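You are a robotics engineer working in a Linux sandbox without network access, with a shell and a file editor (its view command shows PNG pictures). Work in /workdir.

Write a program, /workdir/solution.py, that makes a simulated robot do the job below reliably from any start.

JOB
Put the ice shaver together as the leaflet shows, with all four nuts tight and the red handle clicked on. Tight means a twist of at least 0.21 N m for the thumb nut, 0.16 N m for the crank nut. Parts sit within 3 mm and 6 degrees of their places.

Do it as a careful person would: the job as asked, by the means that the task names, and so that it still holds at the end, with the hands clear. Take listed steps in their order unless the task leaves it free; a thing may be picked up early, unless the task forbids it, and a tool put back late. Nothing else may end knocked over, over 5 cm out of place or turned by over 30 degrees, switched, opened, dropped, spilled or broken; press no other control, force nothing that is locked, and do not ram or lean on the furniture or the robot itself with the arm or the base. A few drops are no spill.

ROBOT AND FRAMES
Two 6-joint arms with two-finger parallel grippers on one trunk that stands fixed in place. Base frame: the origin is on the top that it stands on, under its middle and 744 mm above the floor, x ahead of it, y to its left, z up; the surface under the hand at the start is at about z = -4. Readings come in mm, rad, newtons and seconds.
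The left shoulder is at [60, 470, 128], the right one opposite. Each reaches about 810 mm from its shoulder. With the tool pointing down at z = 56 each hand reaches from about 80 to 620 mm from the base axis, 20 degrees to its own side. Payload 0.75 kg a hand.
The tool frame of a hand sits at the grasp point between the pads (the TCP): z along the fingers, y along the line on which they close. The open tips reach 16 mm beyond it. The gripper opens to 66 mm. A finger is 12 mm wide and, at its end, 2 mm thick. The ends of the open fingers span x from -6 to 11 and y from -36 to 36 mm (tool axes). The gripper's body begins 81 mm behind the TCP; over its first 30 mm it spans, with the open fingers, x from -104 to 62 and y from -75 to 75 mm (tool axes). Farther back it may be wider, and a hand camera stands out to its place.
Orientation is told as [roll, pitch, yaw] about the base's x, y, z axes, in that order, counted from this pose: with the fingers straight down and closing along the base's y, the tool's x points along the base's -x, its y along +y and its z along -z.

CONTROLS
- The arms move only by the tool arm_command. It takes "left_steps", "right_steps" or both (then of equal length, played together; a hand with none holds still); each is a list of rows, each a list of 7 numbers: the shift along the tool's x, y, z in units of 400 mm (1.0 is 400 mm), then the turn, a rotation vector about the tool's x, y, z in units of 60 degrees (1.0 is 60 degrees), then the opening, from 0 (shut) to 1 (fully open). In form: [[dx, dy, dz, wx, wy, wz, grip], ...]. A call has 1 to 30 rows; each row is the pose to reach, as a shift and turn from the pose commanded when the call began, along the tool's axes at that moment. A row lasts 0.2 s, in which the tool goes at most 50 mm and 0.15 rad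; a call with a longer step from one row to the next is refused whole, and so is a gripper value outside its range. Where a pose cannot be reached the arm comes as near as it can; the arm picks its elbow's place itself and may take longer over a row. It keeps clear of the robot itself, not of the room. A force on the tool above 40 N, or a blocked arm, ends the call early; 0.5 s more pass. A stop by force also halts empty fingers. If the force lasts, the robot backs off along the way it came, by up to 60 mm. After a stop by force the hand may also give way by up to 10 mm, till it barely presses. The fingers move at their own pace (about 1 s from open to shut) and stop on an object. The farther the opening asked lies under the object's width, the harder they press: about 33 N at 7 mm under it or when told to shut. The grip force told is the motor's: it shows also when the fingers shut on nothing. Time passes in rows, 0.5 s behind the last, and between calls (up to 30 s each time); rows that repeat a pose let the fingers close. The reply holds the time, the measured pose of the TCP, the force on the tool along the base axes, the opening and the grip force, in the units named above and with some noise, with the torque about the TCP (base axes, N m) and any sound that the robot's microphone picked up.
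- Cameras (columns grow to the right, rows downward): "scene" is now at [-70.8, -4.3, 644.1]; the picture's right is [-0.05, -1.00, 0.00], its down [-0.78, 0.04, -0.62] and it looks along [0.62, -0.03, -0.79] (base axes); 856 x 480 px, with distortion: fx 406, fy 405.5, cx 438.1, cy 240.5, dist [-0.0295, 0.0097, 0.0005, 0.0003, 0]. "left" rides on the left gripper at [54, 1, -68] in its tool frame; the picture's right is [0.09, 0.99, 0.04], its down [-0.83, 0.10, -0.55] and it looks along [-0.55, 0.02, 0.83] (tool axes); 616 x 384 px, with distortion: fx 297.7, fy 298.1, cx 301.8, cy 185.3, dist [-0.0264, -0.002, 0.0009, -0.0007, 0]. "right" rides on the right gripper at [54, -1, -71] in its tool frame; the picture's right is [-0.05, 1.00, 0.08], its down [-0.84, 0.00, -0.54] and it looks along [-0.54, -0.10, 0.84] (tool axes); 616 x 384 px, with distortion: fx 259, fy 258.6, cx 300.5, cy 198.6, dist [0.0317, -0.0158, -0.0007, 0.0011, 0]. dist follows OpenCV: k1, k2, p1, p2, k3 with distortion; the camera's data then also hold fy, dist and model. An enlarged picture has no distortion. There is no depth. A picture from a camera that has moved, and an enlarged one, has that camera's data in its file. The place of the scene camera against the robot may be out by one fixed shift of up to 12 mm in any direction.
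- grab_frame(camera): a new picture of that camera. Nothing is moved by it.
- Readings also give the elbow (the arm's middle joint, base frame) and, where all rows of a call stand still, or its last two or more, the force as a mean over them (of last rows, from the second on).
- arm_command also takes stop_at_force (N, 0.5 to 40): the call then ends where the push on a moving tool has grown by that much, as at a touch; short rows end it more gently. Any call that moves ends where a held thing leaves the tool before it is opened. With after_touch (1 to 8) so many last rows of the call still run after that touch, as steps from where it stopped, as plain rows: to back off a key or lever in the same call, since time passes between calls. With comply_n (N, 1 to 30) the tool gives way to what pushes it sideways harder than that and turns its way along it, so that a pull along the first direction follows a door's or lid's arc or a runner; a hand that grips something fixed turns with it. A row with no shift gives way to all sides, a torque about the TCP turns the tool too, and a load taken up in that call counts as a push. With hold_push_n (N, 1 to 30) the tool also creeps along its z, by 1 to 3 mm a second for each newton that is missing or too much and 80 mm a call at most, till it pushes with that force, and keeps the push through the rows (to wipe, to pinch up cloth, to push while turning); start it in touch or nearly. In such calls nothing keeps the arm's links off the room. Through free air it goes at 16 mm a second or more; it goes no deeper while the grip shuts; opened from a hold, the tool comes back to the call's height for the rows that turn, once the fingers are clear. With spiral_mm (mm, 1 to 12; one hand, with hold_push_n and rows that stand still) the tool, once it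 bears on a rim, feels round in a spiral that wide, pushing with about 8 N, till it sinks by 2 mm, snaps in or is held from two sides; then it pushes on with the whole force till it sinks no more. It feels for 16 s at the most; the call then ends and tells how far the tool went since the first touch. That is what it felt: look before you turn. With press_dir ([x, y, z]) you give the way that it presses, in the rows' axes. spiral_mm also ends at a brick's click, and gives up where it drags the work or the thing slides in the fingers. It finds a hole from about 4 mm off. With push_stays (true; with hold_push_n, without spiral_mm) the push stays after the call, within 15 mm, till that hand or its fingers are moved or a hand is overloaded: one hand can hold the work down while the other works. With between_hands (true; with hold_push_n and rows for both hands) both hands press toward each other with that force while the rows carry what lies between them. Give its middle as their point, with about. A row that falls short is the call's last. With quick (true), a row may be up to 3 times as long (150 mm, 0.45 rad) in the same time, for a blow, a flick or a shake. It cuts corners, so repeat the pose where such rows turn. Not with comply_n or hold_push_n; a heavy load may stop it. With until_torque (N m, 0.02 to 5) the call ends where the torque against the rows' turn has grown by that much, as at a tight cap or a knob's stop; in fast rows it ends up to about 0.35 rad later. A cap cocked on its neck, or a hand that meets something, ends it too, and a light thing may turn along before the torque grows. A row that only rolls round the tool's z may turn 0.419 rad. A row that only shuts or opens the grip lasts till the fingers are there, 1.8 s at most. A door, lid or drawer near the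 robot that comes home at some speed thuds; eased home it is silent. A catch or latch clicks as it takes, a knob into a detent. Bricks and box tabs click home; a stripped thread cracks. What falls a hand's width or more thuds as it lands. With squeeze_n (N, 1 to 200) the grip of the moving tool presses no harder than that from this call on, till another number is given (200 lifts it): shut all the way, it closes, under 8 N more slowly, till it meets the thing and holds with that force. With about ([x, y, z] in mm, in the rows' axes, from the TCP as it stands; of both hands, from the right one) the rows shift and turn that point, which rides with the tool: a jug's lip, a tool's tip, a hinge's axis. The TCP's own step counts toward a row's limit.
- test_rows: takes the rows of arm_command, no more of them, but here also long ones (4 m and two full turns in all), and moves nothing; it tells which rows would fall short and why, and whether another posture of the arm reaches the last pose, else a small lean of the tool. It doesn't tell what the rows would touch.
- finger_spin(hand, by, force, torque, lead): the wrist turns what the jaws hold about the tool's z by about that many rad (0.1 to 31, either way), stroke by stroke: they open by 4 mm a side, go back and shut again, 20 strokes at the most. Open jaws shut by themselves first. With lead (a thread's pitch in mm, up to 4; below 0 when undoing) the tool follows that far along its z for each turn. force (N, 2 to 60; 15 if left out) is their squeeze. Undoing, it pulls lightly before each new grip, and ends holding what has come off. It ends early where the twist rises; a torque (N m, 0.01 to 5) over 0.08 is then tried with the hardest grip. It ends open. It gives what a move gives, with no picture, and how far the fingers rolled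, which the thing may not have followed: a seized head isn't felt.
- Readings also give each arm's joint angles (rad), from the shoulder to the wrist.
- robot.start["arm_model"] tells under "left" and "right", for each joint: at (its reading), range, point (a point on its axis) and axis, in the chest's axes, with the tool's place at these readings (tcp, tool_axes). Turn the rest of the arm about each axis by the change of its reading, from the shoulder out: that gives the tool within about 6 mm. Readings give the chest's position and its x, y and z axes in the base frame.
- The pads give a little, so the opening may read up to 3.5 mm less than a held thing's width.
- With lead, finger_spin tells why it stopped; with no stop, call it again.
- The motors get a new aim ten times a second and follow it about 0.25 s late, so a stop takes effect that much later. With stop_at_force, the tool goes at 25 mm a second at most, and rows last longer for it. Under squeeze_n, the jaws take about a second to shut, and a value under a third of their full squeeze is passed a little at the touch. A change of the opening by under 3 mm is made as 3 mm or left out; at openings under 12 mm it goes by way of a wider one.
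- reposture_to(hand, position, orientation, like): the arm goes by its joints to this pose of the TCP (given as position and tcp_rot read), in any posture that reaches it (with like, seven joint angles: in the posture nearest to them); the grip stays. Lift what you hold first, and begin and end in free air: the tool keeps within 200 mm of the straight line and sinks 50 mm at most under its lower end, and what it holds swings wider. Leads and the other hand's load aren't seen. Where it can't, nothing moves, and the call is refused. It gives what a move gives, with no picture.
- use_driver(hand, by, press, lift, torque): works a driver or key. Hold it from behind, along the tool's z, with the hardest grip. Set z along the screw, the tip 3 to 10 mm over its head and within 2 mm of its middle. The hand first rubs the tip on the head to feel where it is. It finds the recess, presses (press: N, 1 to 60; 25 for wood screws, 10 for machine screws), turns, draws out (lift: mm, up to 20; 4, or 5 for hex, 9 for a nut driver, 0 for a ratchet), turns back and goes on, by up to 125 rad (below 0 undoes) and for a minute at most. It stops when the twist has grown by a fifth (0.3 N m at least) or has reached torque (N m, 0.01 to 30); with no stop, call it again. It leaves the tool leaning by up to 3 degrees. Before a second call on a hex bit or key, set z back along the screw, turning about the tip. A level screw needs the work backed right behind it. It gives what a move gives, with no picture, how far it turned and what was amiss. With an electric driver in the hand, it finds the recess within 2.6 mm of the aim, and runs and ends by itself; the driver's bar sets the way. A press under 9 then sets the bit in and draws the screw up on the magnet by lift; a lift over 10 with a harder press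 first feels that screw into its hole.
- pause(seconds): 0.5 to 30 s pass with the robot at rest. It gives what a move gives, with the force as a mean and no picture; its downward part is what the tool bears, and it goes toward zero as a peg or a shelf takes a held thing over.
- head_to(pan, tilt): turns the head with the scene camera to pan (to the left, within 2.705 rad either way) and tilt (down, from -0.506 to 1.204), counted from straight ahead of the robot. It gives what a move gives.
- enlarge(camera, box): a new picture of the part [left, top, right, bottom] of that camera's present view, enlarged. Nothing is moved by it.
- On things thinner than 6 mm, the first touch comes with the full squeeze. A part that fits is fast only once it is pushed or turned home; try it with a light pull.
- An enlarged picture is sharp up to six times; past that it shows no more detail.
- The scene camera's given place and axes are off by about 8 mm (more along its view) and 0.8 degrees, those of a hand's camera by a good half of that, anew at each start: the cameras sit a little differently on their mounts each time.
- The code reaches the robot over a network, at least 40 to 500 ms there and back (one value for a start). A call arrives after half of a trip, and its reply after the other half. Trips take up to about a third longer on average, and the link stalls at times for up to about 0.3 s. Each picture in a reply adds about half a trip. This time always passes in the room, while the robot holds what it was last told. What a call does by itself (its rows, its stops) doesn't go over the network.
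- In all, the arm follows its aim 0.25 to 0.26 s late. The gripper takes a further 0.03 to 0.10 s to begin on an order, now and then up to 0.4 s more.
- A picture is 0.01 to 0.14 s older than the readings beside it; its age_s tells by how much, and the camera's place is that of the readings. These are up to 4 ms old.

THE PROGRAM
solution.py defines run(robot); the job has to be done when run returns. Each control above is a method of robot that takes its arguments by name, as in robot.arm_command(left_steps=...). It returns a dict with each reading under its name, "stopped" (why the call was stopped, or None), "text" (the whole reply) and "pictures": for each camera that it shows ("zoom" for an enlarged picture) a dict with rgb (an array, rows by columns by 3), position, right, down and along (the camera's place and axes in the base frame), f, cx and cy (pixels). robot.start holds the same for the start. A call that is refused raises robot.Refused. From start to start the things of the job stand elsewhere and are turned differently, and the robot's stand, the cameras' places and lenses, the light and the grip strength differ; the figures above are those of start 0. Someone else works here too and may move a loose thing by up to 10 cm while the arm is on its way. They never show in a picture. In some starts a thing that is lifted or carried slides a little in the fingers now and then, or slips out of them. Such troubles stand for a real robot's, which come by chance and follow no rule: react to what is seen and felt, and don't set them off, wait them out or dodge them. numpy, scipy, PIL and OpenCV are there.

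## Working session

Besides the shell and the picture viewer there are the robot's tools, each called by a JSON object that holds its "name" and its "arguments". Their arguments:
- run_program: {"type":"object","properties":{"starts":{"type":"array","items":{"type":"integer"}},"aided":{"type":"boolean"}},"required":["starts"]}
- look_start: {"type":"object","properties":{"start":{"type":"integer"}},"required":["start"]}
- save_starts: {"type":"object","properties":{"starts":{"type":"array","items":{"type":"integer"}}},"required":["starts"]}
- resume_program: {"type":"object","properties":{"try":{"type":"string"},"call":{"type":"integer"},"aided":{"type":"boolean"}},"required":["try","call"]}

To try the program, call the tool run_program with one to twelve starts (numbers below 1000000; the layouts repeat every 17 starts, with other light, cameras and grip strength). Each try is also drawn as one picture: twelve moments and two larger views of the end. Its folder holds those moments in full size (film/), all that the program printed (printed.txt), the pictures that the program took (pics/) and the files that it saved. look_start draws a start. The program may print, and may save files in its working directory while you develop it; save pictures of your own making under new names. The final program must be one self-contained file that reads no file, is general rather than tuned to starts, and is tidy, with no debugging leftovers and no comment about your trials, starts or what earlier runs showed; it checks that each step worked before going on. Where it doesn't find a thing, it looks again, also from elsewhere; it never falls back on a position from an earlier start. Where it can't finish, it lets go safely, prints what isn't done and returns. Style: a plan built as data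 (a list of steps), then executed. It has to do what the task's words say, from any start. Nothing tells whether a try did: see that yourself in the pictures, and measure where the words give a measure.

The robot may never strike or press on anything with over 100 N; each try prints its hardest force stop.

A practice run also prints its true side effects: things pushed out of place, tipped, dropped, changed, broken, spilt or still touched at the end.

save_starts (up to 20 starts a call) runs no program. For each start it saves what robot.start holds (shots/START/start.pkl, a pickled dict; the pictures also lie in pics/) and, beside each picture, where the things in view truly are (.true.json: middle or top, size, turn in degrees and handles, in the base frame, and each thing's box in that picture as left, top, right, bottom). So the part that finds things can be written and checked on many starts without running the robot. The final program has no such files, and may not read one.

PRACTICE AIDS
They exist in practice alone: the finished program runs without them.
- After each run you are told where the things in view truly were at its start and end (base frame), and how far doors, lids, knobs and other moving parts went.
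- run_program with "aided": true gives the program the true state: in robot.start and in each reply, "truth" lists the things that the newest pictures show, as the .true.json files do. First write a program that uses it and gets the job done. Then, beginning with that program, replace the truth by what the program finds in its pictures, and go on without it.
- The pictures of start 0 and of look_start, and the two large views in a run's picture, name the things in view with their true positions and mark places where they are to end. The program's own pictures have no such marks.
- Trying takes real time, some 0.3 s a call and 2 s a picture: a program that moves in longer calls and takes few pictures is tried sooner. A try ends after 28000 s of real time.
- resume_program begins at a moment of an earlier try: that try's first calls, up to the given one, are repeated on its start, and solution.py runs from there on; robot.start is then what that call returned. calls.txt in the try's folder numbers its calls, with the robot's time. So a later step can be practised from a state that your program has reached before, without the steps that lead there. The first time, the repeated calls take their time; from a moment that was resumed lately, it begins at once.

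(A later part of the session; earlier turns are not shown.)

```bash
cd /workdir; cat src/25_parts.py src/30_vision.py
```

```text
ROD_CIRCLE = 74.0
ROD_ANGLES = np.radians([90, 210, 330])
RODS = [(ROD_CIRCLE * np.cos(a), ROD_CIRCLE * np.sin(a)) for a in ROD_ANGLES]
PIN = (75.0, 0.0)


def base_shape():
    shape = Shape().solid(94, 0, 12).solid(91, 0, 14.6).dome(91.1, 10.6, 4, -0.1, 1.5)
    shape.drum(34, 14.7, 19.6, 30.5).ring(29.5, 18).ring(29.5, 14.7).solid(31, 14, 18, 29.5)
    for at in RODS:
        shape.wall(3.9, 15, 3.9, 115, at).ring(3.9, 14.8, at).ring(3.9, 104.3, at).ring(2.95, 116.8, at).solid(3.9, 12, 116, 0, at)
    return shape


def deck_shape():
    shape = Shape().drum(46, 0, 8, 23).ring(23, 8).ring(23, 0).drum(34, 8, 26, 29.7).ring(31.5, 26).ring(29.7, 8)
    for a, at in zip(ROD_ANGLES, RODS):
        T = upright((0, 0, 0), a)
        shape.drum(14, 0, 8, 4.7, at).ring(4.7, 8, at).block(carry(T, box((40, 66), (-11, 11), (0, 8.6))))
        for y in (-11, 11):
            for z in (0, 8):
                shape.line(*carry(T, [(45, y, z), (65, y, z)]))
    return shape


def crank_shape():
    shape = Shape().drum(12, 0, 20, 4.5).ring(4.5, 20).pin(3.5, 10, 28, PIN)
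    shape.block(box((10, 83), (-7, 7), (2, 10)))
    for z in (2, 10):
        shape.line((11, -7, z), (83, -7, z)).line((11, 7, z), (83, 7, z)).line((83, -7, z), (83, 7, z))
    return shape


def cup_shape():
    shape = Shape().ring(30.2, 52).ring(29.4, 52).wall(28.2, 2, 30.2, 52).dome(26.2, 2, 2, -1.5, 0)
    return shape.solid(27, 0, 1.5).solid(28.2, 1, 20, 27.5).solid(28.9, 19, 37, 28.2).solid(29.6, 36, 52, 28.95)


def nut_shape(bore):
    return Shape().drum(13.8, 0, 15, bore).ring(bore, 15)


SHAPES = {
    "base": base_shape(),
    "cup": cup_shape(),
    "leg": Shape().drum(10, 0, 80, 4.5).ring(4.5, 78.5),
    "deck": deck_shape(),
    "thumb nut": nut_shape(4.25),
    "disc": Shape().drum(29, 0, 3).drum(5.95, 3, 15.1),
    "chamber": Shape().ring(28.7, 2).ring(29, 61.6).ring(25.2, 61.5).wall(29, 2, 29, 62),
    "pusher": Shape().drum(24.25, 5.2, 10.7).pin(7, 10.7, 81.2).pin(4.35, 81.2, 99).pin(2.9, 99, 110.3),
    "head": Shape().drum(29, 6.7, 22, 10).drum(24.8, 1.8, 6.7, 10).ring(11.5, 22).ring(10.3, 20.5),
    "bush": Shape().drum(15, 13, 23, 7.3).drum(9.9, 1, 13, 7.3).ring(7.3, 23),
    "crank": crank_shape(),
    "crank nut": nut_shape(3.25),
    "handle": Shape().ring(8.8, 0).wall(8.8, 0, 8.8, 22).solid(8.8, 0, 40).solid(12, 26, 38).dome(3.5, 32, 10.5, 0, 1.3).dome(8, 28, 6, -1.1, 0),
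}


# ---------------------------------------------------------------- pictures

class Body(Frame):
    """A shape at a pose; size is its scale against the nominal one."""

    def __init__(self, shape, T, size=1.0, parent=None):
        super().__init__(T, parent)
        self.shape, self.size = shape, size

    def to_world(self, points):
        return carry(self.world(), np.asarray(points, float) * self.size)

    def to_own(self, points):
        return carry(inverse(self.world()), points) / self.size


def camera_pose(picture):
    axes = np.array([picture["right"], picture["down"], picture["along"]], float).T
    return pose(picture["position"], Rotation.from_matrix(axes).as_matrix())


class View:
    """A picture with its lens, taken from a camera frame."""

    def __init__(self, picture, camera):
        self.camera = camera
        self.rgb = np.asarray(picture["rgb"], np.float32)
        self.smooth = cv2.GaussianBlur(self.rgb, (0, 0), 0.8)
        self.f = np.array([picture["f"], picture.get("fy", picture["f"])], float)
        self.centre = np.array([picture["cx"], picture["cy"]], float) - PIXEL_SHIFT
        self.dist = np.array(picture.get("dist", np.zeros(5)), float)
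        self.limits = np.array(self.rgb.shape[1::-1])
        self.fields = {}

    def project(self, points):
        c = carry(inverse(self.camera.world()), points)
        depth = np.maximum(c[..., 2], 1.0)
        x, y = np.clip(c[..., 0] / depth, -1.7, 1.7), np.clip(c[..., 1] / depth, -1.2, 1.2)
        if self.dist.any():
            k1, k2, p1, p2, k3 = self.dist
            r2 = np.minimum(x * x + y * y, 2.8)
            gain = 1 + r2 * (k1 + r2 * (k2 + r2 * k3))
            x, y = (x * gain + 2 * p1 * x * y + p2 * (r2 + 2 * x * x),
                    y * gain + p1 * (r2 + 2 * y * y) + 2 * p2 * x * y)
        return np.stack([x, y], -1) * self.f + self.centre

    def inside(self, pixels, margin=3):
        return ((pixels > margin) & (pixels < self.limits - 1 - margin)).all(-1)

    def pixel_size(self, point):
        return max(carry(inverse(self.camera.world()), point)[2], 60.0) / self.f[0]

    def edges(self, body, hiders, gap=4.0):
        """The body's visible edge points, their pixels and their normals in the picture."""
        eye = self.camera.p
        P, tangent, edge = body.shape.outline(body.to_own(eye), gap * self.pixel_size(body.to_world(UP * 20)))
        P, tangent = body.to_world(P), tangent @ body.world()[:3, :3].T
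        u = self.project(P)
        seen = np.flatnonzero(self.inside(u))
        for other in hiders:
            seen = seen[~other.shape.hides(other.to_own(P[seen]), other.to_own(eye))]
        P, u = P[seen], u[seen]
        along = unit(self.project(P + 0.05 * tangent[seen]) - u)
        return P, u, np.c_[-along[:, 1], along[:, 0]], edge[seen]

    def direction_field(self, blur):
        """Edge direction at each pixel as a doubled-angle vector, of length near 1 on a clear edge."""
        blur = round(blur, 1)
        if blur not in self.fields:
            image = cv2.GaussianBlur(self.rgb, (0, 0), 1.0)
            gx, gy = (cv2.Sobel(image, cv2.CV_32F, i, 1 - i, scale=0.125) for i in (1, 0))
            xx, xy, yy = (gx * gx).sum(2), (gx * gy).sum(2), (gy * gy).sum(2)
            power = xx + yy
            floor = 3 * np.median(power) + 2 + 0.5 * cv2.GaussianBlur(power, (0, 0), 2.5)
            field = np.dstack([xx - yy, 2 * xy]) / (power + floor)[..., None]
            self.fields[blur] = cv2.GaussianBlur(field, (0, 0), blur) * np.hypot(1, blur / 1.6)
        return self.fields[blur]

    def agreement(self, pixels, normals, blur):
        """How well the picture's edges run as told at these pixels, from -1 to 1."""
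        index = np.rint(pixels).astype(int)
        field = self.direction_field(blur)[index[..., 1].clip(0, self.limits[1] - 1),
                                           index[..., 0].clip(0, self.limits[0] - 1)]
        nx, ny = normals[..., 0], normals[..., 1]
        return (field[..., 0] * (nx * nx - ny * ny) + field[..., 1] * 2 * nx * ny) * self.inside(pixels, 0)

    def crossings(self, pixels, normals, reach):
        """Offsets along each normal at which the picture has an edge, and how clear each one is."""
        offsets = np.arange(-reach - 2, reach + 2.1, 1.0)
        line = pixels[:, None] + offsets[:, None] * normals[:, None]
        side = np.c_[-normals[:, 1], normals[:, 0]][:, None]
        left, mid, right = (cv2.remap(self.smooth, (line + k * side).astype(np.float32), None, cv2.INTER_LINEAR,
                                      borderMode=cv2.BORDER_REPLICATE) for k in (-1.5, 0, 1.5))
        profile = (left + mid + right) / 3
        slope = norm(profile[:, 2:] - profile[:, :-2]) / 2
        before, here, after = slope[:, :-2], slope[:, 1:-1], slope[:, 2:]
        askew = norm(right - left)[:, 2:-2] / 3
        peak = (here > before) & (here >= after)
        shift = np.where(peak, 0.5 * (after - before) / np.maximum(2 * here - before - after, 1e-6), 0)
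        return offsets[2:-2] + shift, peak * here ** 2 / (here ** 2 + 4 * askew ** 2 + 3.0 ** 2) * (here > 1.2)

    def colour(self, points):
        u = np.rint(self.project(points)).astype(int).clip(0, self.limits - 1)
        return np.median(self.smooth[u[:, 1], u[:, 0]], 0)


PIXEL_SHIFT = 0.0


class Loose:
    """A frame that a fit may move, with what is believed of it beforehand."""

    def __init__(self, frame, spread, mean=None):
        self.frame = frame
        self.mean = frame.T.copy() if mean is None else mean
        spread = np.asarray(spread, float)
        self.weight = np.diag(spread ** -2.0) if spread.ndim == 1 else np.linalg.inv(spread)
        self.covariance = None


class Trace:
    """The edges of one body in one view, with the picture's edges near them."""

    def __init__(self, view, body, hiders, loose, reach):
        self.view, self.body = view, body
        self.P, self.u, self.n, self.edge = view.edges(body, hiders)
        self.count = len(self.P)
        self.match = np.zeros(self.count)
        if not self.count:
            return
        self.offset, self.clear = view.crossings(self.u, self.n, reach)
        pull = np.stack([((view.project(self.P + 0.05 * e) - self.u) * self.n).sum(1) for e in np.eye(3)], 1) / 0.05
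        self.J = np.zeros((self.count, 6 * len(loose)))
        for i, item in enumerate(loose):
            sign = (item.frame in body.chain()) - (item.frame in view.camera.chain())
            if sign:
                T = item.frame.world()
                own = pull @ T[:3, :3]
                self.J[:, 6 * i:6 * i + 6] = sign * np.c_[own, np.cross(carry(inverse(T), self.P), own)]
        self.noise = np.hypot(0.5, 0.15 / view.pixel_size(self.P.mean(0))) * np.sqrt(1 + self.count / 40)

    def targets(self, step, window):
        """Where each point's edge is taken to be, and how much that counts."""
        weight = self.clear * np.exp(-0.5 * ((self.offset - (self.J @ step)[:, None]) / window) ** 2)
        self.match = weight.max(1)
        weight = weight ** 2
        total = weight.sum(1) + 1e-9
        self.found = (weight * self.offset).sum(1) / total
        return self.found, self.match / self.noise ** 2


def fit(sights, loose, windows=(4, 2, 1.2)):
    """Moves the loose frames until the bodies' edges lie on the pictures' edges.

    sights holds (view, bodies, hiders). Returns the last traces by (view, body).
    """
    size = 6 * len(loose)
    for window in windows:
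        traces = [Trace(view, body, hiders, loose, int(2.5 * window) + 2)
                  for view, bodies, hiders in sights for body in bodies]
        prior, pull = np.zeros((size, size)), np.zeros(size)
        for i, item in enumerate(loose):
            span = slice(6 * i, 6 * i + 6)
            prior[span, span] = item.weight
            pull[span] = item.weight @ step_between(item.frame.T, item.mean)
        step = np.zeros(size)
        for _ in range(5):
            H, g = prior.copy(), pull.copy()
            for trace in traces:
                if trace.count:
                    found, weight = trace.targets(step, window)
                    H += trace.J.T @ (trace.J * weight[:, None])
                    g += trace.J.T @ (weight * found)
            step = np.linalg.solve(H, g)
        covariance = np.linalg.inv(H)
        for i, item in enumerate(loose):
            span = slice(6 * i, 6 * i + 6)
            item.frame.T = item.frame.T @ step_pose(step[span])
            item.covariance = covariance[span, span]
    return {(trace.view, trace.body): trace for trace in traces}


def scan(view, body, hiders, reach, grid, yaws=(0.0,), keep=3):
    """The likeliest places of a body, slid level by up to reach and turned by the yaws: (score, pose), best first."""
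    start = body.T.copy()
    xs, ys = (np.arange(-r, r + grid / 2, grid) for r in np.broadcast_to(reach, 2))
    shifts = np.stack(np.meshgrid(xs, ys, [0.0], indexing="ij"), -1).astype(np.float32)
    blur = max(0.5 * grid / view.pixel_size(body.p), 0.7)
    scores = np.zeros((len(yaws), len(xs), len(ys)))
    for i, yaw in enumerate(yaws):
        body.T = pose(start[:3, 3], turn(UP * yaw) @ start[:3, :3])
        P, _, normals, _ = view.edges(body, hiders, 3.0)
        some = slice(None, None, len(P) // 110 + 1)
        if len(P) > 8:
            scores[i] = view.agreement(view.project(P[some] + shifts), normals[some], blur).mean(-1)
    body.T = start
    best = scores.max(0)
    peaks = np.argwhere(best == maximum_filter(best, int(8 / grid) | 1))
    peaks = sorted(peaks, key=lambda k: -best[tuple(k)])[:keep]
    return [(best[i, j], pose(start[:3, 3] + (xs[i], ys[j], 0), turn(UP * yaws[scores[:, i, j].argmax()]) @ start[:3, :3]))
            for i, j in peaks]


def sweep(view, bodies, hiders, reach, rolls, keep=3):
    """The likeliest turns of the camera about its own centre, by up to reach (rad), as room transforms."""
    found = [view.edges(body, hiders, 5.0) for body in bodies]
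    P, normals = (np.vstack([item[k] for item in found]) for k in (0, 2))
    if len(P) < 10:
        return [np.eye(4)]
    some = slice(None, None, len(P) // 250 + 1)
    T = view.camera.world()
    angles = np.arange(-reach, reach + 1e-6, 3 / view.f[0])
    vectors = np.stack(np.meshgrid(angles, angles, rolls, indexing="ij"), -1)
    turns = Rotation.from_rotvec(vectors.reshape(-1, 3) @ T[:3, :3].T).as_matrix()
    moved = (P[some] - T[:3, 3]) @ turns + T[:3, 3]
    scores = view.agreement(view.project(moved), normals[some], 2.5).mean(-1).reshape(vectors.shape[:3])
    peaks = np.flatnonzero(scores == maximum_filter(scores, 3))
    peaks = sorted(peaks, key=lambda k: -scores.flat[k])[:keep]
    return [pose(T[:3, 3] - turns[k] @ T[:3, 3], turns[k]) for k in peaks]


def quality(traces, body=None):
    """The share of edge points, of one body or of all, that the pictures bear out."""
    match = [trace.match for (_, other), trace in traces.items() if body in (None, other)]
    match = np.concatenate(match + [np.zeros(3)])
    return match.mean()
```

```bash
cd /workdir; cat dev/tools.py dev/x0.py dev/an2.py dev/fing.py
```

```text
import glob, pickle, time, sys
for f in sorted(glob.glob('/workdir/src/*.py')): exec(compile(open(f).read(), f, 'exec'))
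np.set_printoptions(precision=2,suppress=True,linewidth=200)
def draw(view,traces,k=2):
    im=cv2.resize(view.rgb.clip(0,255).astype(np.uint8),None,fx=k,fy=k,interpolation=cv2.INTER_CUBIC)
    for (v,b),t in traces.items():
        if v is view:
            for u,m in zip(t.u,t.match):
                cv2.circle(im,tuple(np.rint(((u+.5)*k-.5)*8).astype(int).tolist()),8,(0,255,0) if m>.3 else (255,0,255),-1,cv2.LINE_AA,3)
    return im
def save(name,ims,nc=2):
    if not isinstance(ims,list): ims=[ims]
    h=max(i.shape[0] for i in ims); w=max(i.shape[1] for i in ims); nc=min(nc,len(ims))
    W=np.zeros((h*((len(ims)+nc-1)//nc),w*nc,3),np.uint8)
    for j,i in enumerate(ims): W[j//nc*h:j//nc*h+i.shape[0],j%nc*w:j%nc*w+i.shape[1]]=i
    cv2.imwrite('/workdir/dev/'+name,W[...,::-1])
NAMES={'shaver base':'base','steel ice cup':'cup','shaver leg':'leg','shaver deck':'deck','grating disc':'disc','ice chamber':'chamber','spiked pusher':'pusher','chamber head':'head','brass bush':'bush','crank arm':'crank','thumb nut':'thumb nut','crank nut':'crank nut'}
def true_pose(t,s):
    k=NAMES[t['name']]; T=upright((*t['centre'][:2],t['foot_top_z'][0]),np.radians(t['yaw']))
    if k=='deck': T=T@pose((0,-18.5*s,0))
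    if k=='crank': T=T@pose((-35.5*s,0,0))
    return k,T
def dims(traces,kinds,bodies):
    for k in kinds:
        sh=SHAPES[k]; nr=len(sh.rings); rows={}
        for (v,b),t in traces.items():
            if b.shape is not sh or not t.count: continue
            L=b.to_own(t.P); R=b.world()[:3,:3]
            pull=np.stack([((v.project(t.P+.05*e)-v.project(t.P))*t.n).sum(1) for e in R.T],1)/.05*b.size
            for e in np.unique(t.edge):
                m=t.edge==e
                if e<nr: key=('ring',)+tuple(sh.rings[e][2:]); c=sh.rings[e][:2]
                elif e<nr+2*len(sh.walls): w=sh.walls[(e-nr)//2]; key=('wall',)+tuple(w[2:]); c=w[:2]
                elif e<nr+2*len(sh.walls)+len(sh.lines): l=sh.lines[e-nr-2*len(sh.walls)]; key=('line',)+tuple(np.r_[l].round(1).tolist()); c=None
                else: key=('dome',)+tuple(sh.domes[e-nr-2*len(sh.walls)-len(sh.lines)]); c=(0,0)
                out=unit((L[m]-[*c,0])*[1,1,0]) if c is not None else np.tile(np.cross(UP,unit(l[1]-l[0])),(m.sum(),1))
                a=(pull[m]*out).sum(1); z=pull[m][:,2]
                if key[0]=='wall': f=(L[m][:,2]-w[3])/(w[5]-w[3]); a,z=a*(1-f),a*f
                rows.setdefault(key,[]).append(np.c_[a,z,t.found[m],t.match[m]])
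        for key,r in rows.items():
            r=np.vstack(r); w=r[:,3]
            for it in range(6):
                x=np.linalg.solve((r[:,:2].T*w)@r[:,:2]+np.eye(2)*.5,(r[:,:2].T*w)@r[:,2]); res=r[:,2]-r[:,:2]@x; w=r[:,3]/(1+(res/.7)**2)
            print(k,key,'n',len(r),'m %.2f'%r[:,3].mean(),'d',x,'res %.2f'%np.median(abs(res[r[:,3]>.2])) if (r[:,3]>.2).any() else '')
import numpy as np, pickle, time, cv2
from scipy.spatial.transform import Rotation as Rot
DOWN=np.diag([-1.,1,-1])
def rpy(a): return Rot.from_euler('xyz',a).as_matrix()@DOWN
LOG=[]
class Arm:
    def __init__(s,robot,side):
        s.robot=robot; s.side=side; s.read(robot.start); s.cp,s.cR=s.p.copy(),s.R.copy(); s.g=1.
    def read(s,r):
        s.r=r; s.p=np.array(r[s.side+'_position']); s.R=rpy(r[s.side+'_tcp_rot']); s.q=np.array(r[s.side+'_joint angles'])
    def go(s,p=None,R=None,g=None,n=None,hold=0,**kw):
        p=s.cp if p is None else np.array(p,float); R=s.cR if R is None else R
        if g is not None: s.g=g
        d=s.cR.T@(p-s.cp); w=Rot.from_matrix(s.cR.T@R).as_rotvec()
        n=n or int(max(np.linalg.norm(d)/40,np.linalg.norm(w)/.13))+1
        rows=[list(d*k/n/400)+list(w*k/n/np.radians(60))+[s.g] for k in list(range(1,n+1))+[n]*hold]
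        r=s.robot.arm_command(**{s.side+'_steps':[[float(x) for x in a] for a in rows]},**kw)
        s.cp,s.cR=p,R; s.read(r)
        LOG.append(dict(kind='move',side=s.side,cp=p,cR=R,r={k:v for k,v in r.items() if k!='pictures'}))
        return r
def pic(robot,cam,box=None,tag=''):
    r=robot.grab_frame(camera=cam) if box is None else robot.enlarge(camera=cam,box=[float(b) for b in box])
    p=r['pictures'][cam if box is None else 'zoom']
    LOG.append(dict(kind='pic',cam=cam,box=box,tag=tag,pic=p,r={k:v for k,v in r.items() if k!='pictures'}))
    return p
def proj(p,X):
    c=np.array([p['right'],p['down'],p['along']])@(np.array(X)-p['position'])
    return np.array([p['cx']+p['f']*c[0]/c[2],p['cy']+p['f']*c[1]/c[2]])
def save(robot): pickle.dump(dict(start=robot.start,log=LOG),open('log.pkl','wb'))
J6=[0,1,3,4,5,6]
class Kin:
    def __init__(s,start,side):
        m=start['arm_model'][side]; c=np.array([0,0,128.])
        s.q0=np.array(m['at'])[J6]; s.pt=np.array(m['point'])[J6]+c; s.ax=np.array(m['axis'])[J6]; s.ax/=np.linalg.norm(s.ax,axis=1)[:,None]
        s.p0=np.array(m['tcp'])+c; s.R0=Rot.from_matrix(np.array(m['tool_axes']).T).as_matrix()
    def fk(s,q):
        R=np.eye(3); t=np.zeros(3); A=[];P=[]
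        Rs=Rot.from_rotvec(s.ax*(q-s.q0)[:,None]).as_matrix()
        for j in range(6):
            A.append(R@s.ax[j]); P.append(R@s.pt[j]+t)
            t=t+R@(s.pt[j]-Rs[j]@s.pt[j]); R=R@Rs[j]
        p=R@s.p0+t; A=np.array(A); P=np.array(P); s.A,s.P=A,P
        return p,R@s.R0,np.vstack([np.cross(A,p-P).T,A.T])
    def ik(s,p,R,q):
        q=np.array(q,float)
        for i in range(30):
            a,B,J=s.fk(q); e=np.r_[p-a,Rot.from_matrix(R@B.T).as_rotvec()]
            d=np.linalg.solve(J,e); q+=d/max(1,abs(d).max()/.3)
            if abs(d).max()<1e-6: break
        return q
exec(open('/workdir/dev/tools.py').read())
from scipy.optimize import least_squares
sys.path.insert(0,'dev'); import x0
for st in (16,3,5):
  am,out=pickle.load(open(f'dev/cal{st}.pkl','rb'))
  for side in ('right','left'):
    K=x0.Kin({'arm_model':am},side)
    data=[]
    for sd,tag,q,r,Tr,T,M,C in out:
        if sd==side and q>.5:
            qq=K.ik(Tr[:3,3],Tr[:3,:3],np.array(r[sd+'_joint angles'])[x0.J6]); p,R,J=K.fk(qq)
            coms=[(1,.5*(K.P[1]+K.P[2]),.8),(2,K.P[3],.74),(4,p-R[:,2]*110,.9)]
            tau=np.array([sum(m*np.cross(c-K.P[j],-UP)@K.A[j] for k,c,m in coms if k>=j) for j in range(6)])*9.81e-3
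            data.append((tag,qq,tau,T,Tr))
    def pred(x,qq,tau):
        p,R,J=K.fk(qq+x[:6]+x[12:18]*tau+x[18:24]*np.tanh(tau/.03)); return step_pose(x[24:30])@pose(p,R)@step_pose(x[6:12])
    for name,sg in (('off+mount',[.05]*6+[4]*3+[.008]*3+[1e-6]*18),('+flex',[.05]*6+[4]*3+[.008]*3+[.01,.01,.01,.03,.03,.03]+[1e-6]*12),('+lash',[.05]*6+[4]*3+[.008]*3+[.01,.01,.01,.03,.03,.03]+[1e-6]*3+[.02]*2+[1e-6]*7),('+base',[.05]*6+[4]*3+[.05]*3+[.01,.01,.01,.03,.03,.03]+[1e-6]*3+[.02]*2+[1e-6]+[5]*3+[.02]*3)):
        sg=np.array(sg); cal=[d for d in data if not d[0].startswith('j')]
        f=lambda y: np.concatenate([step_between(pred(y*sg,d[1],d[2]),d[3])/[.4,.4,.4,.002,.002,.002] for d in cal]+[y])
        x=least_squares(f,np.zeros(30),loss='soft_l1').x*sg
        res=np.array([step_between(pred(x,d[1],d[2]),d[3]) for d in cal])*[1,1,1,57,57,57]
        print(st,side,name,'rms',np.sqrt((res**2).mean(0)))
        if name in('+base',): print('   off',x[:6]*57,'mnt',x[6:12]*[1,1,1,57,57,57],'flex',x[13:17]*57,'lash',x[21:23]*57,'base',x[24:]*[1,1,1,57,57,57])
    if st==16 and side=='right':
        js=[d for d in data if d[0].startswith('j')]
        for j in (3,4,5,0):
            dd=[d for d in js if d[0]==f'j{j}']
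            print(j,'read',(np.array([d[1][j]-js[0][1][j] for d in dd])*1000).round(1)); print('   true-read',(np.array([(K.ik((d[3]@inverse(step_pose(x[6:12])))[:3,3],(d[3]@inverse(step_pose(x[6:12])))[:3,:3],d[1])-d[1])[j] for d in dd])*1000).round(1))
exec(open('/workdir/dev/tools.py').read())
from scipy.optimize import least_squares
sys.path.insert(0,'dev'); import x0
def lines(a):
    x1,x2,y2,y1,z1,z2,a1,b1,a2,b2,y3=a
    A=np.array([x1,y1,z1]);B=np.array([x2,y2,z2]);C=np.array([x1,y3,z1])
    return [(A,A+35*np.array([a1,b1,-1])),(B,B+50*np.array([a2,b2,-1])),(B,C),(C,A)]
def shapes(a):
    out=[]
    for sg in (1,-1):
        sh=Shape()
        for p,q in lines(a): sh.line(p*[1,sg,1],q*[1,sg,1])
        out.append(sh)
    return out
sets=[]
def mnt(S,sd): return inverse(pose(S[sd+'_position'],x0.rpy(S[sd+'_tcp_rot'])))@camera_pose(S['pictures'][sd])
for i in range(17):
    S=pickle.load(open(f'shots/{i}/start.pkl','rb'))
    for sd in ('left','right'):
        pics=[(S['pictures'][sd],66.)]
        if i==16:
            for run in ('003','007'):
              for e in pickle.load(open(f'runs/{run}_start16/log.pkl','rb'))['log']:
                if e['kind']=='move': w=e['r'][sd+'_grip_width']
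                elif e['cam']==sd and e['tag'] in('grip','g') and w>1: pics.append((e['pic'],w))
        M=mnt(S,sd); F=Frame(M.copy()); sets.append((i,sd,M,F,[(View(p,F),w) for p,w in pics]))
a=np.array([8,-2,0,1.7,15.5,15.5,.2,.43,-.36,.1,0]); a0=a.copy()
for it in range(1,4):
    sh=shapes(a); obs=[]; Q=[]
    for k,(i,sd,M,F,vs) in enumerate(sets):
        sights=[(v,[Body(sh[0],pose((0,w/2,0))),Body(sh[1],pose((0,-w/2,0)))],[]) for v,w in vs]
        F.T=M.copy(); best=[]
        for X in sweep(*sights[0],.16,[0.]):
            F.T=pose(M[:3,3]+carry(X,UP*10)-UP*10,M[:3,:3]); l=Loose(F,[5,5,5,.008,.008,.008],M); t=fit(sights,[l],(8,5,3,3) if it==0 else (5,3,2,1.5)); best.append((quality(t),F.T.copy(),t))
        q,F.T,t=max(best,key=lambda b:b[0]); Q.append(q)
        for (v,b),tr in t.items():
            m=tr.match>.25; u=(tr.u+tr.n*tr.found[:,None])[m]
            if m.sum()<5: continue
            r=cv2.undistortPoints(u[:,None],np.array([[v.f[0],0,v.centre[0]],[0,v.f[1],v.centre[1]],[0,0,1]]),v.dist)[:,0]
            obs.append((k,np.c_[r,np.ones(len(r))],tr.edge[m],b.T[1,3],v.f[0]))
    def f(x):
        L=np.array(lines(x[:11])); res=[(x[:11]-a0)/[.2,5,2,2,.1,.1,.3,.3,.3,.3,2]*3]; d=x[11:].reshape(-1,6)
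        Ts=[inverse(s[2]@step_pose(dd)) for s,dd in zip(sets,d)]
        for k,r,e,y,ff in obs:
            c=carry(Ts[k],L*[1,np.sign(y),1]+[0,y,0]); n=np.cross(c[:,0],c[:,1]); n/=norm(n[:,:2])[:,None]
            res.append((r*n[e]).sum(1)*ff)
        r=np.concatenate(res); r=np.sign(r)*np.sqrt(2*(np.sqrt(1+r*r*4)-1))/2
        return np.r_[r,(d/[3,3,3,.006,.006,.006]).ravel()*2]
    x=np.r_[a,np.concatenate([step_between(s[2],s[3].T) for s in sets])]
    s=least_squares(f,x,x_scale='jac',max_nfev=20); a=s.x[:11]; d=s.x[11:].reshape(-1,6)
    print(a.round(3).tolist(),'rms',s.fun.std(),'q',np.min(Q),np.mean(Q),'sd',d.std(0)*[1,1,1,57,57,57])
for k,(i,sd,M,F,vs) in enumerate(sets):
    if i in (3,5,16): print(i,sd,(M@step_pose(d[k]))[:3,3]-M[:3,3],d[k,3:]*57)
P=np.array([(s[2]@step_pose(dd))[:3,3] for s,dd in zip(sets,d)]); print('true cam',P.mean(0),P.std(0),'told',np.std([s[2][:3,3] for s in sets],0))
A=np.array([s[2][:3,2] for s in sets]); print('pitch',np.degrees(np.arctan2(-A[:,0],A[:,2])).round(), [s[4][0][0].f[0].round() for s in sets][:4])
```

View /workdir/start0/pics/000_scene.png

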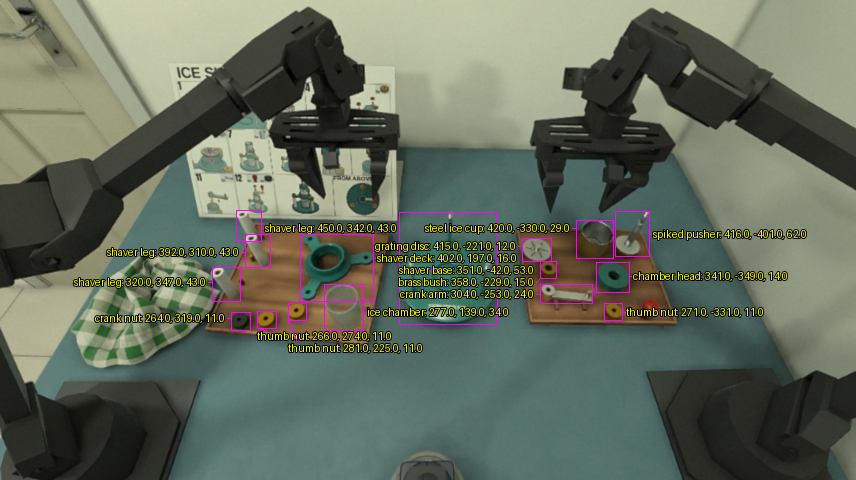

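```bash
cd /workdir; cat dev/cal.py; cat solution.py | tail -40; ls runs/006_start16 runs/006_start16/pics | head -80; cat shots/16/pics/*scene*.true.json | head -c 3500
```

```text
exec(open('/workdir/dev/tools.py').read())
from scipy.optimize import least_squares
sys.path.insert(0,'dev'); import x0
st=int(sys.argv[1])
D=pickle.load(open(f'runs/006_start{st}/log.pkl','rb'))
tr=D['start']['truth']; s={16:.999,3:1.074,5:.948}[st]
hp={16:(321,-475,5),3:(289,-453,5.5),5:(254,-452,4.3)}[st]
bodies=[Body(SHAPES[k],T,s) for k,T in (true_pose(t,s) for t in tr)]+[Body(SHAPES['handle'],upright(hp),s)]
z=np.mean([t['centre'][2]-{'leg':40,'cup':26,'deck':13,'chamber':31,'thumb nut':7.5,'bush':11.5}[NAMES[t['name']]]*s for t in tr if NAMES[t['name']] in ('leg','cup','deck','chamber','thumb nut','bush')]); print('tray z',z)
for b,t in zip(bodies,tr+[{'name':''}]):
    if t['name'] not in ('shaver base','crank arm','spiked pusher'): b.T[2,3]=z
bodies[0].T[2,3]=z-8*s
log=D['log']+(pickle.load(open('runs/003_start16/log.pkl','rb'))['log'][:24] if st==16 else [])
pics=[e for e in log if e['kind']=='pic' and e['cam']=='scene' and e['box']]
cam=Frame(camera_pose(pics[0]['pic'])); T0=cam.T.copy()
views=[View(e['pic'],cam) for e in pics]
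sights=[(v,bodies,bodies) for v in views]
X=[]
for v in views[:3]:
    for b in bodies:
        if v.inside(v.project(b.p),30):
            c=scan(v,b,bodies,30,1.5); X.append((v,b.p,v.project(c[0][1][:3,3])))
def f(x):
    cam.T=T0@step_pose(x); return np.concatenate([v.project(p)-u for v,p,u in X]+[x/[3,3,3,.01,.01,.01]])
f(least_squares(f,np.zeros(6),loss='soft_l1',x_scale=[1,1,1,.001,.001,.001]).x)
L=[Loose(cam,[10,10,10,.02,.02,.02])]
fit(sights,L,(6,4,3))
L+=[Loose(b,[.3,.3,.01 if b.T[2,3]<=z else .3,1e-4,1e-4,.01]) for b in bodies]
tr=fit(sights,L,(4,3,2)); print(step_between(T0,cam.T)*[1,1,1,57,57,57])
out=[];ims=[]
for e in D['log']:
    if e['kind']=='move': r=e['r']
    if e['kind']!='pic' or e['cam']=='scene': continue
    sd=e['cam']; S=D['start']; Tr=camera_pose(e['pic'])@inverse(camera_pose(S['pictures'][sd]))@pose(S[sd+'_position'],x0.rpy(S[sd+'_tcp_rot']))
    if e['box']:
        sights.append((View(e['pic'],mount),bodies,hid)); continue
    hand=Frame(Tr.copy()); mount=Frame(inverse(Tr)@camera_pose(e['pic']),hand); v=View(e['pic'],mount)
    fg=Shape()
    for sg in (-1,1): fg.block(np.vstack([box((-7,7),(sg*28,sg*40),(20,)),box((-22,22),(sg*28,sg*70),(-50,))]))
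    hid=bodies+[Body(fg,np.eye(4),1,hand)]
    best=[]
    for M in sweep(v,bodies,hid,.22,np.arange(-3,4)*.025):
        hand.T=M@Tr; l=Loose(hand,[15,15,15,.1,.1,.1],Tr); t=fit([(v,bodies,hid)],[l],(7,5,3,2,1.2)); best.append((quality(t),hand.T.copy(),l,t))
    q,hand.T,l,t=max(best,key=lambda b:b[0])
    if not e['tag'].startswith('j'):
        if len(sys.argv)>2: print(sd,Tr[:3,3],'q %.2f'%q,hand.p-Tr[:3,3],turn_vector(hand.T@inverse(Tr))*57.3,np.sqrt(np.diag(l.covariance))*[1,1,1,57,57,57])
        ims.append(draw(v,t,1))
        if q>.5: sights.append((v,bodies,hid)); L.append(l)
    out.append((sd,e['tag'],q,r,Tr,hand,mount.T,l))
L[12]=Loose(bodies[11],[2,2,.2,1e-4,1e-4,.02]); tr=fit(sights,L,(4,3,2,2,2)); print('crank',bodies[11].p,'pusher',bodies[8].p,'base',bodies[0].p)
pickle.dump((D['start']['arm_model'],[(a,b,c,d,e,f.T,g,h.covariance) for a,b,c,d,e,f,g,h in out]),open(f'dev/cal{st}.pkl','wb'))
save('b.png',ims[:12],3)
if len(sys.argv)==2:
    dims(tr,['base','pusher','crank','handle','chamber'],bodies)
    pickle.dump([(b.T) for b in bodies],open('dev/bodies.pkl','wb'))
    hv=[s[0] for s in sights if s[0].dist.any()==False and s[0].camera is not cam]
    save('a.png',[draw(views[3],tr,2)[200:800,300:1100],draw(views[11],tr,2)[100:700,500:1300],draw(views[14],tr,2)[200:800,500:1300],draw(hv[1],tr,2)[100:700,200:1000],draw(hv[4],tr,2)[150:750,200:1000],draw(views[10],tr,2)[100:700,500:1300]],2)

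if st==16:
    G=np.stack(np.meshgrid(np.arange(560,200,-1/1.6),np.arange(400,-560,-1/1.6),[9.],indexing='ij'),-1)[:,:,0]
    im=np.zeros(G.shape,np.uint8)
    for v in views[:3]:
        u=v.project(G); m=v.inside(u); im[m]=cv2.remap(v.rgb,u.astype(np.float32),None,cv2.INTER_LINEAR)[m]
    save('c.png',im)
    p=r['pictures'][cam if box is None else 'zoom']
    LOG.append(dict(kind='pic',cam=cam,box=box,tag=tag,pic=p,r={k:v for k,v in r.items() if k!='pictures'}))
    return p
def proj(p,X):
    c=np.array([p['right'],p['down'],p['along']])@(np.array(X)-p['position'])
    return np.array([p['cx']+p['f']*c[0]/c[2],p['cy']+p['f']*c[1]/c[2]])
def save(robot): pickle.dump(dict(start=robot.start,log=LOG),open('log.pkl','wb'))
J6=[0,1,3,4,5,6]
class Kin:
    def __init__(s,start,side):
        m=start['arm_model'][side]; c=np.array([0,0,128.])
        s.q0=np.array(m['at'])[J6]; s.pt=np.array(m['point'])[J6]+c; s.ax=np.array(m['axis'])[J6]; s.ax/=np.linalg.norm(s.ax,axis=1)[:,None]
        s.p0=np.array(m['tcp'])+c; s.R0=Rot.from_matrix(np.array(m['tool_axes']).T).as_matrix()
    def fk(s,q):
        R=np.eye(3); t=np.zeros(3); A=[];P=[]
        Rs=Rot.from_rotvec(s.ax*(q-s.q0)[:,None]).as_matrix()
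        for j in range(6):
            A.append(R@s.ax[j]); P.append(R@s.pt[j]+t)
            t=t+R@(s.pt[j]-Rs[j]@s.pt[j]); R=R@Rs[j]
        p=R@s.p0+t; A=np.array(A); P=np.array(P); s.A,s.P=A,P
        return p,R@s.R0,np.vstack([np.cross(A,p-P).T,A.T])
    def ik(s,p,R,q):
        q=np.array(q,float)
        for i in range(30):
            a,B,J=s.fk(q); e=np.r_[p-a,Rot.from_matrix(R@B.T).as_rotvec()]
            d=np.linalg.solve(J,e); q+=d/max(1,abs(d).max()/.3)
            if abs(d).max()<1e-6: break
        return q
def run(robot):
    L,R=Arm(robot,'left'),Arm(robot,'right')
    L.go([240,400,270],DOWN)
    S=robot.start['pictures']['scene']
    P=np.array([330,-150,230.]); v=P-S['position']; v/=np.linalg.norm(v)
    y=np.cross([0,0,1.],v); y/=np.linalg.norm(y); z=np.cross(-v,y)
    for Q in (np.c_[-v,y,z],np.c_[y,v,z]):
        R.go(P+z*70,Q); u=proj(S,P); pic(robot,'scene',[u[0]-170,u[1]-95,u[0]+170,u[1]+95],'grip')
    R.go([200,-150,150],rpy([0,0,1.6]))
    for g in (1,.6,.3,0,1):
        R.go(g=g,hold=3); pic(robot,'right',tag='g'); pic(robot,'right',[120,90,500,327],tag='g')
    save(robot)
runs/006_start16:
calls.txt
film
film.png
log.pkl
pics
printed.txt
solution.py

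runs/006_start16/pics:
000_left.json
000_left.png
000_right.json
000_right.png
000_scene.json
000_scene.png
007_scene.json
007_scene.png
008_zoom.json
008_zoom.png
009_zoom.json
009_zoom.png
010_zoom.json
010_zoom.png
013_right.json
013_right.png
017_right.json
017_right.png
020_right.json
020_right.png
024_right.json
024_right.png
028_right.json
028_right.png
031_right.json
031_right.png
035_right.json
035_right.png
038_right.json
038_right.png
042_right.json
042_right.png
046_right.json
046_right.png
049_right.json
049_right.png
053_right.json
053_right.png
056_right.json
056_right.png
061_right.json
061_right.png
063_right.json
063_right.png
065_right.json
065_right.png
068_right.json
068_right.png
070_right.json
070_right.png
072_right.json
072_right.png
074_right.json
074_right.png
076_right.json
076_right.png
079_right.json
079_right.png
081_right.json
081_right.png
083_right.json
083_right.png
086_right.json
086_right.png
088_right.json
088_right.png
090_right.json
090_right.png
092_right.json
092_right.png
{"time_s": 0.0, "things": [{"name": "shaver base", "centre": [384.0, -79.0, 55.0], "size": [190.0, 190.0, 117.0], "yaw": -104.0, "tilt": 0, "foot_top_z": [-3.0, 114.0], "box": [342, 160, 442, 274]}, {"name": "steel ice cup", "centre": [309.0, 69.0, 31.0], "size": [61.0, 60.0, 52.0], "yaw": -121.0, "tilt": 0, "foot_top_z": [5.0, 57.0], "box": [295, 248, 335, 292]}, {"name": "shaver leg", "centre": [470.0, 309.0, 45.0], "size": [20.0, 20.0, 80.0], "yaw": -155.0, "tilt": 0, "foot_top_z": [5.0, 85.0], "box": [164, 202, 193, 237]}, {"name": "shaver leg", "centre": [424.0, 298.0, 45.0], "size": [20.0, 20.0, 80.0], "yaw": -117.0, "tilt": 0, "foot_top_z": [5.0, 85.0], "box": [167, 221, 199, 252]}, {"name": "shaver leg", "centre": [368.0, 272.0, 45.0], "size": [20.0, 20.0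, 80.0], "yaw": -110.0, "tilt": 0, "foot_top_z": [5.0, 85.0], "box": [179, 244, 211, 278]}, {"name": "shaver deck", "centre": [436.0, 174.0, 18.0], "size": [156.0, 139.0, 26.0], "yaw": 93.0, "tilt": 0, "foot_top_z": [5.0, 31.0], "box": [216, 197, 295, 264]}, {"name": "grating disc", "centre": [457.0, -280.0, 13.0], "size": [58.0, 58.0, 16.0], "yaw": -127.0, "tilt": 0, "foot_top_z": [5.0, 21.0], "box": [467, 173, 495, 195]}, {"name": "ice chamber", "centre": [461.0, -383.0, 36.0], "size": [58.0, 58.0, 62.0], "yaw": -100.0, "tilt": 0, "foot_top_z": [5.0, 67.0], "box": [512, 144, 546, 185]}, {"name": "spiked pusher", "centre": [461.0, -450.0, 64.0], "size": [48.0, 48.0, 113.0], "yaw": 128.0, "tilt": 0, "foot_top_z": [8.0, 121.0], "box": [544, 126, 571, 174]}, {"name": "chamber head", "centre": [385.0, -363.0, 16.0], "size": [58.0, 58.0, 22.0], "yaw": -113.0, "tilt": 0, "foot_top_z": [5.0, 27.0], "box": [518, 186, 548, 213]}, {"name": "brass bush", "centre": [392.0, -276.0, 16.0], "size": [30.0, 30.0, 23.0], "yaw": -91.0, "tilt": 0, "foot_top_z": [5.0, 28.0], "box": [483, 195, 498, 212]}, {"name": "crank arm", "centre": [327.0, -303.0, 26.0], "size": [95.0, 24.0, 28.0], "yaw": -89.0, "tilt": 0, "foot_top_z": [12.0, 40.0], "box": [490, 214, 540, 238]}, {"name": "thumb nut", "centre": [281.0, 274.0, 12.0], "size": [28.0, 28.0, 15.0], "yaw": -50.0, "tilt": 0, "foot_top_z": [5.0, 20.0], "box": [189, 304, 208, 323]}, {"name": "thumb nut", "centre": [284.0, 215.0, 12.0], "size": [28.0, 28.0, 15.0], "yaw": 155.0, "tilt": 0, "foot_top_z": [5.0, 20.0], "box": [224, 297, 244, 314]}, {"name": "thumb nut", "centre": [333.0, -381.0, 12.0], "size": [28.0, 28.0, 15.0], "yaw": 33.0, "tilt": 0, "foot_top_z": [5.0, 20.0], "box": [543, 211, 559, 226]}, {"name": "crank nut", "centre": [308.0, 140.0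, 12.0], "size": [28.0, 28.0, 15.0], "yaw": 139.0, "tilt": 0, "foot_top_z": [5.0, 20.0], "box": [269, 276, 287, 293]}]}
```

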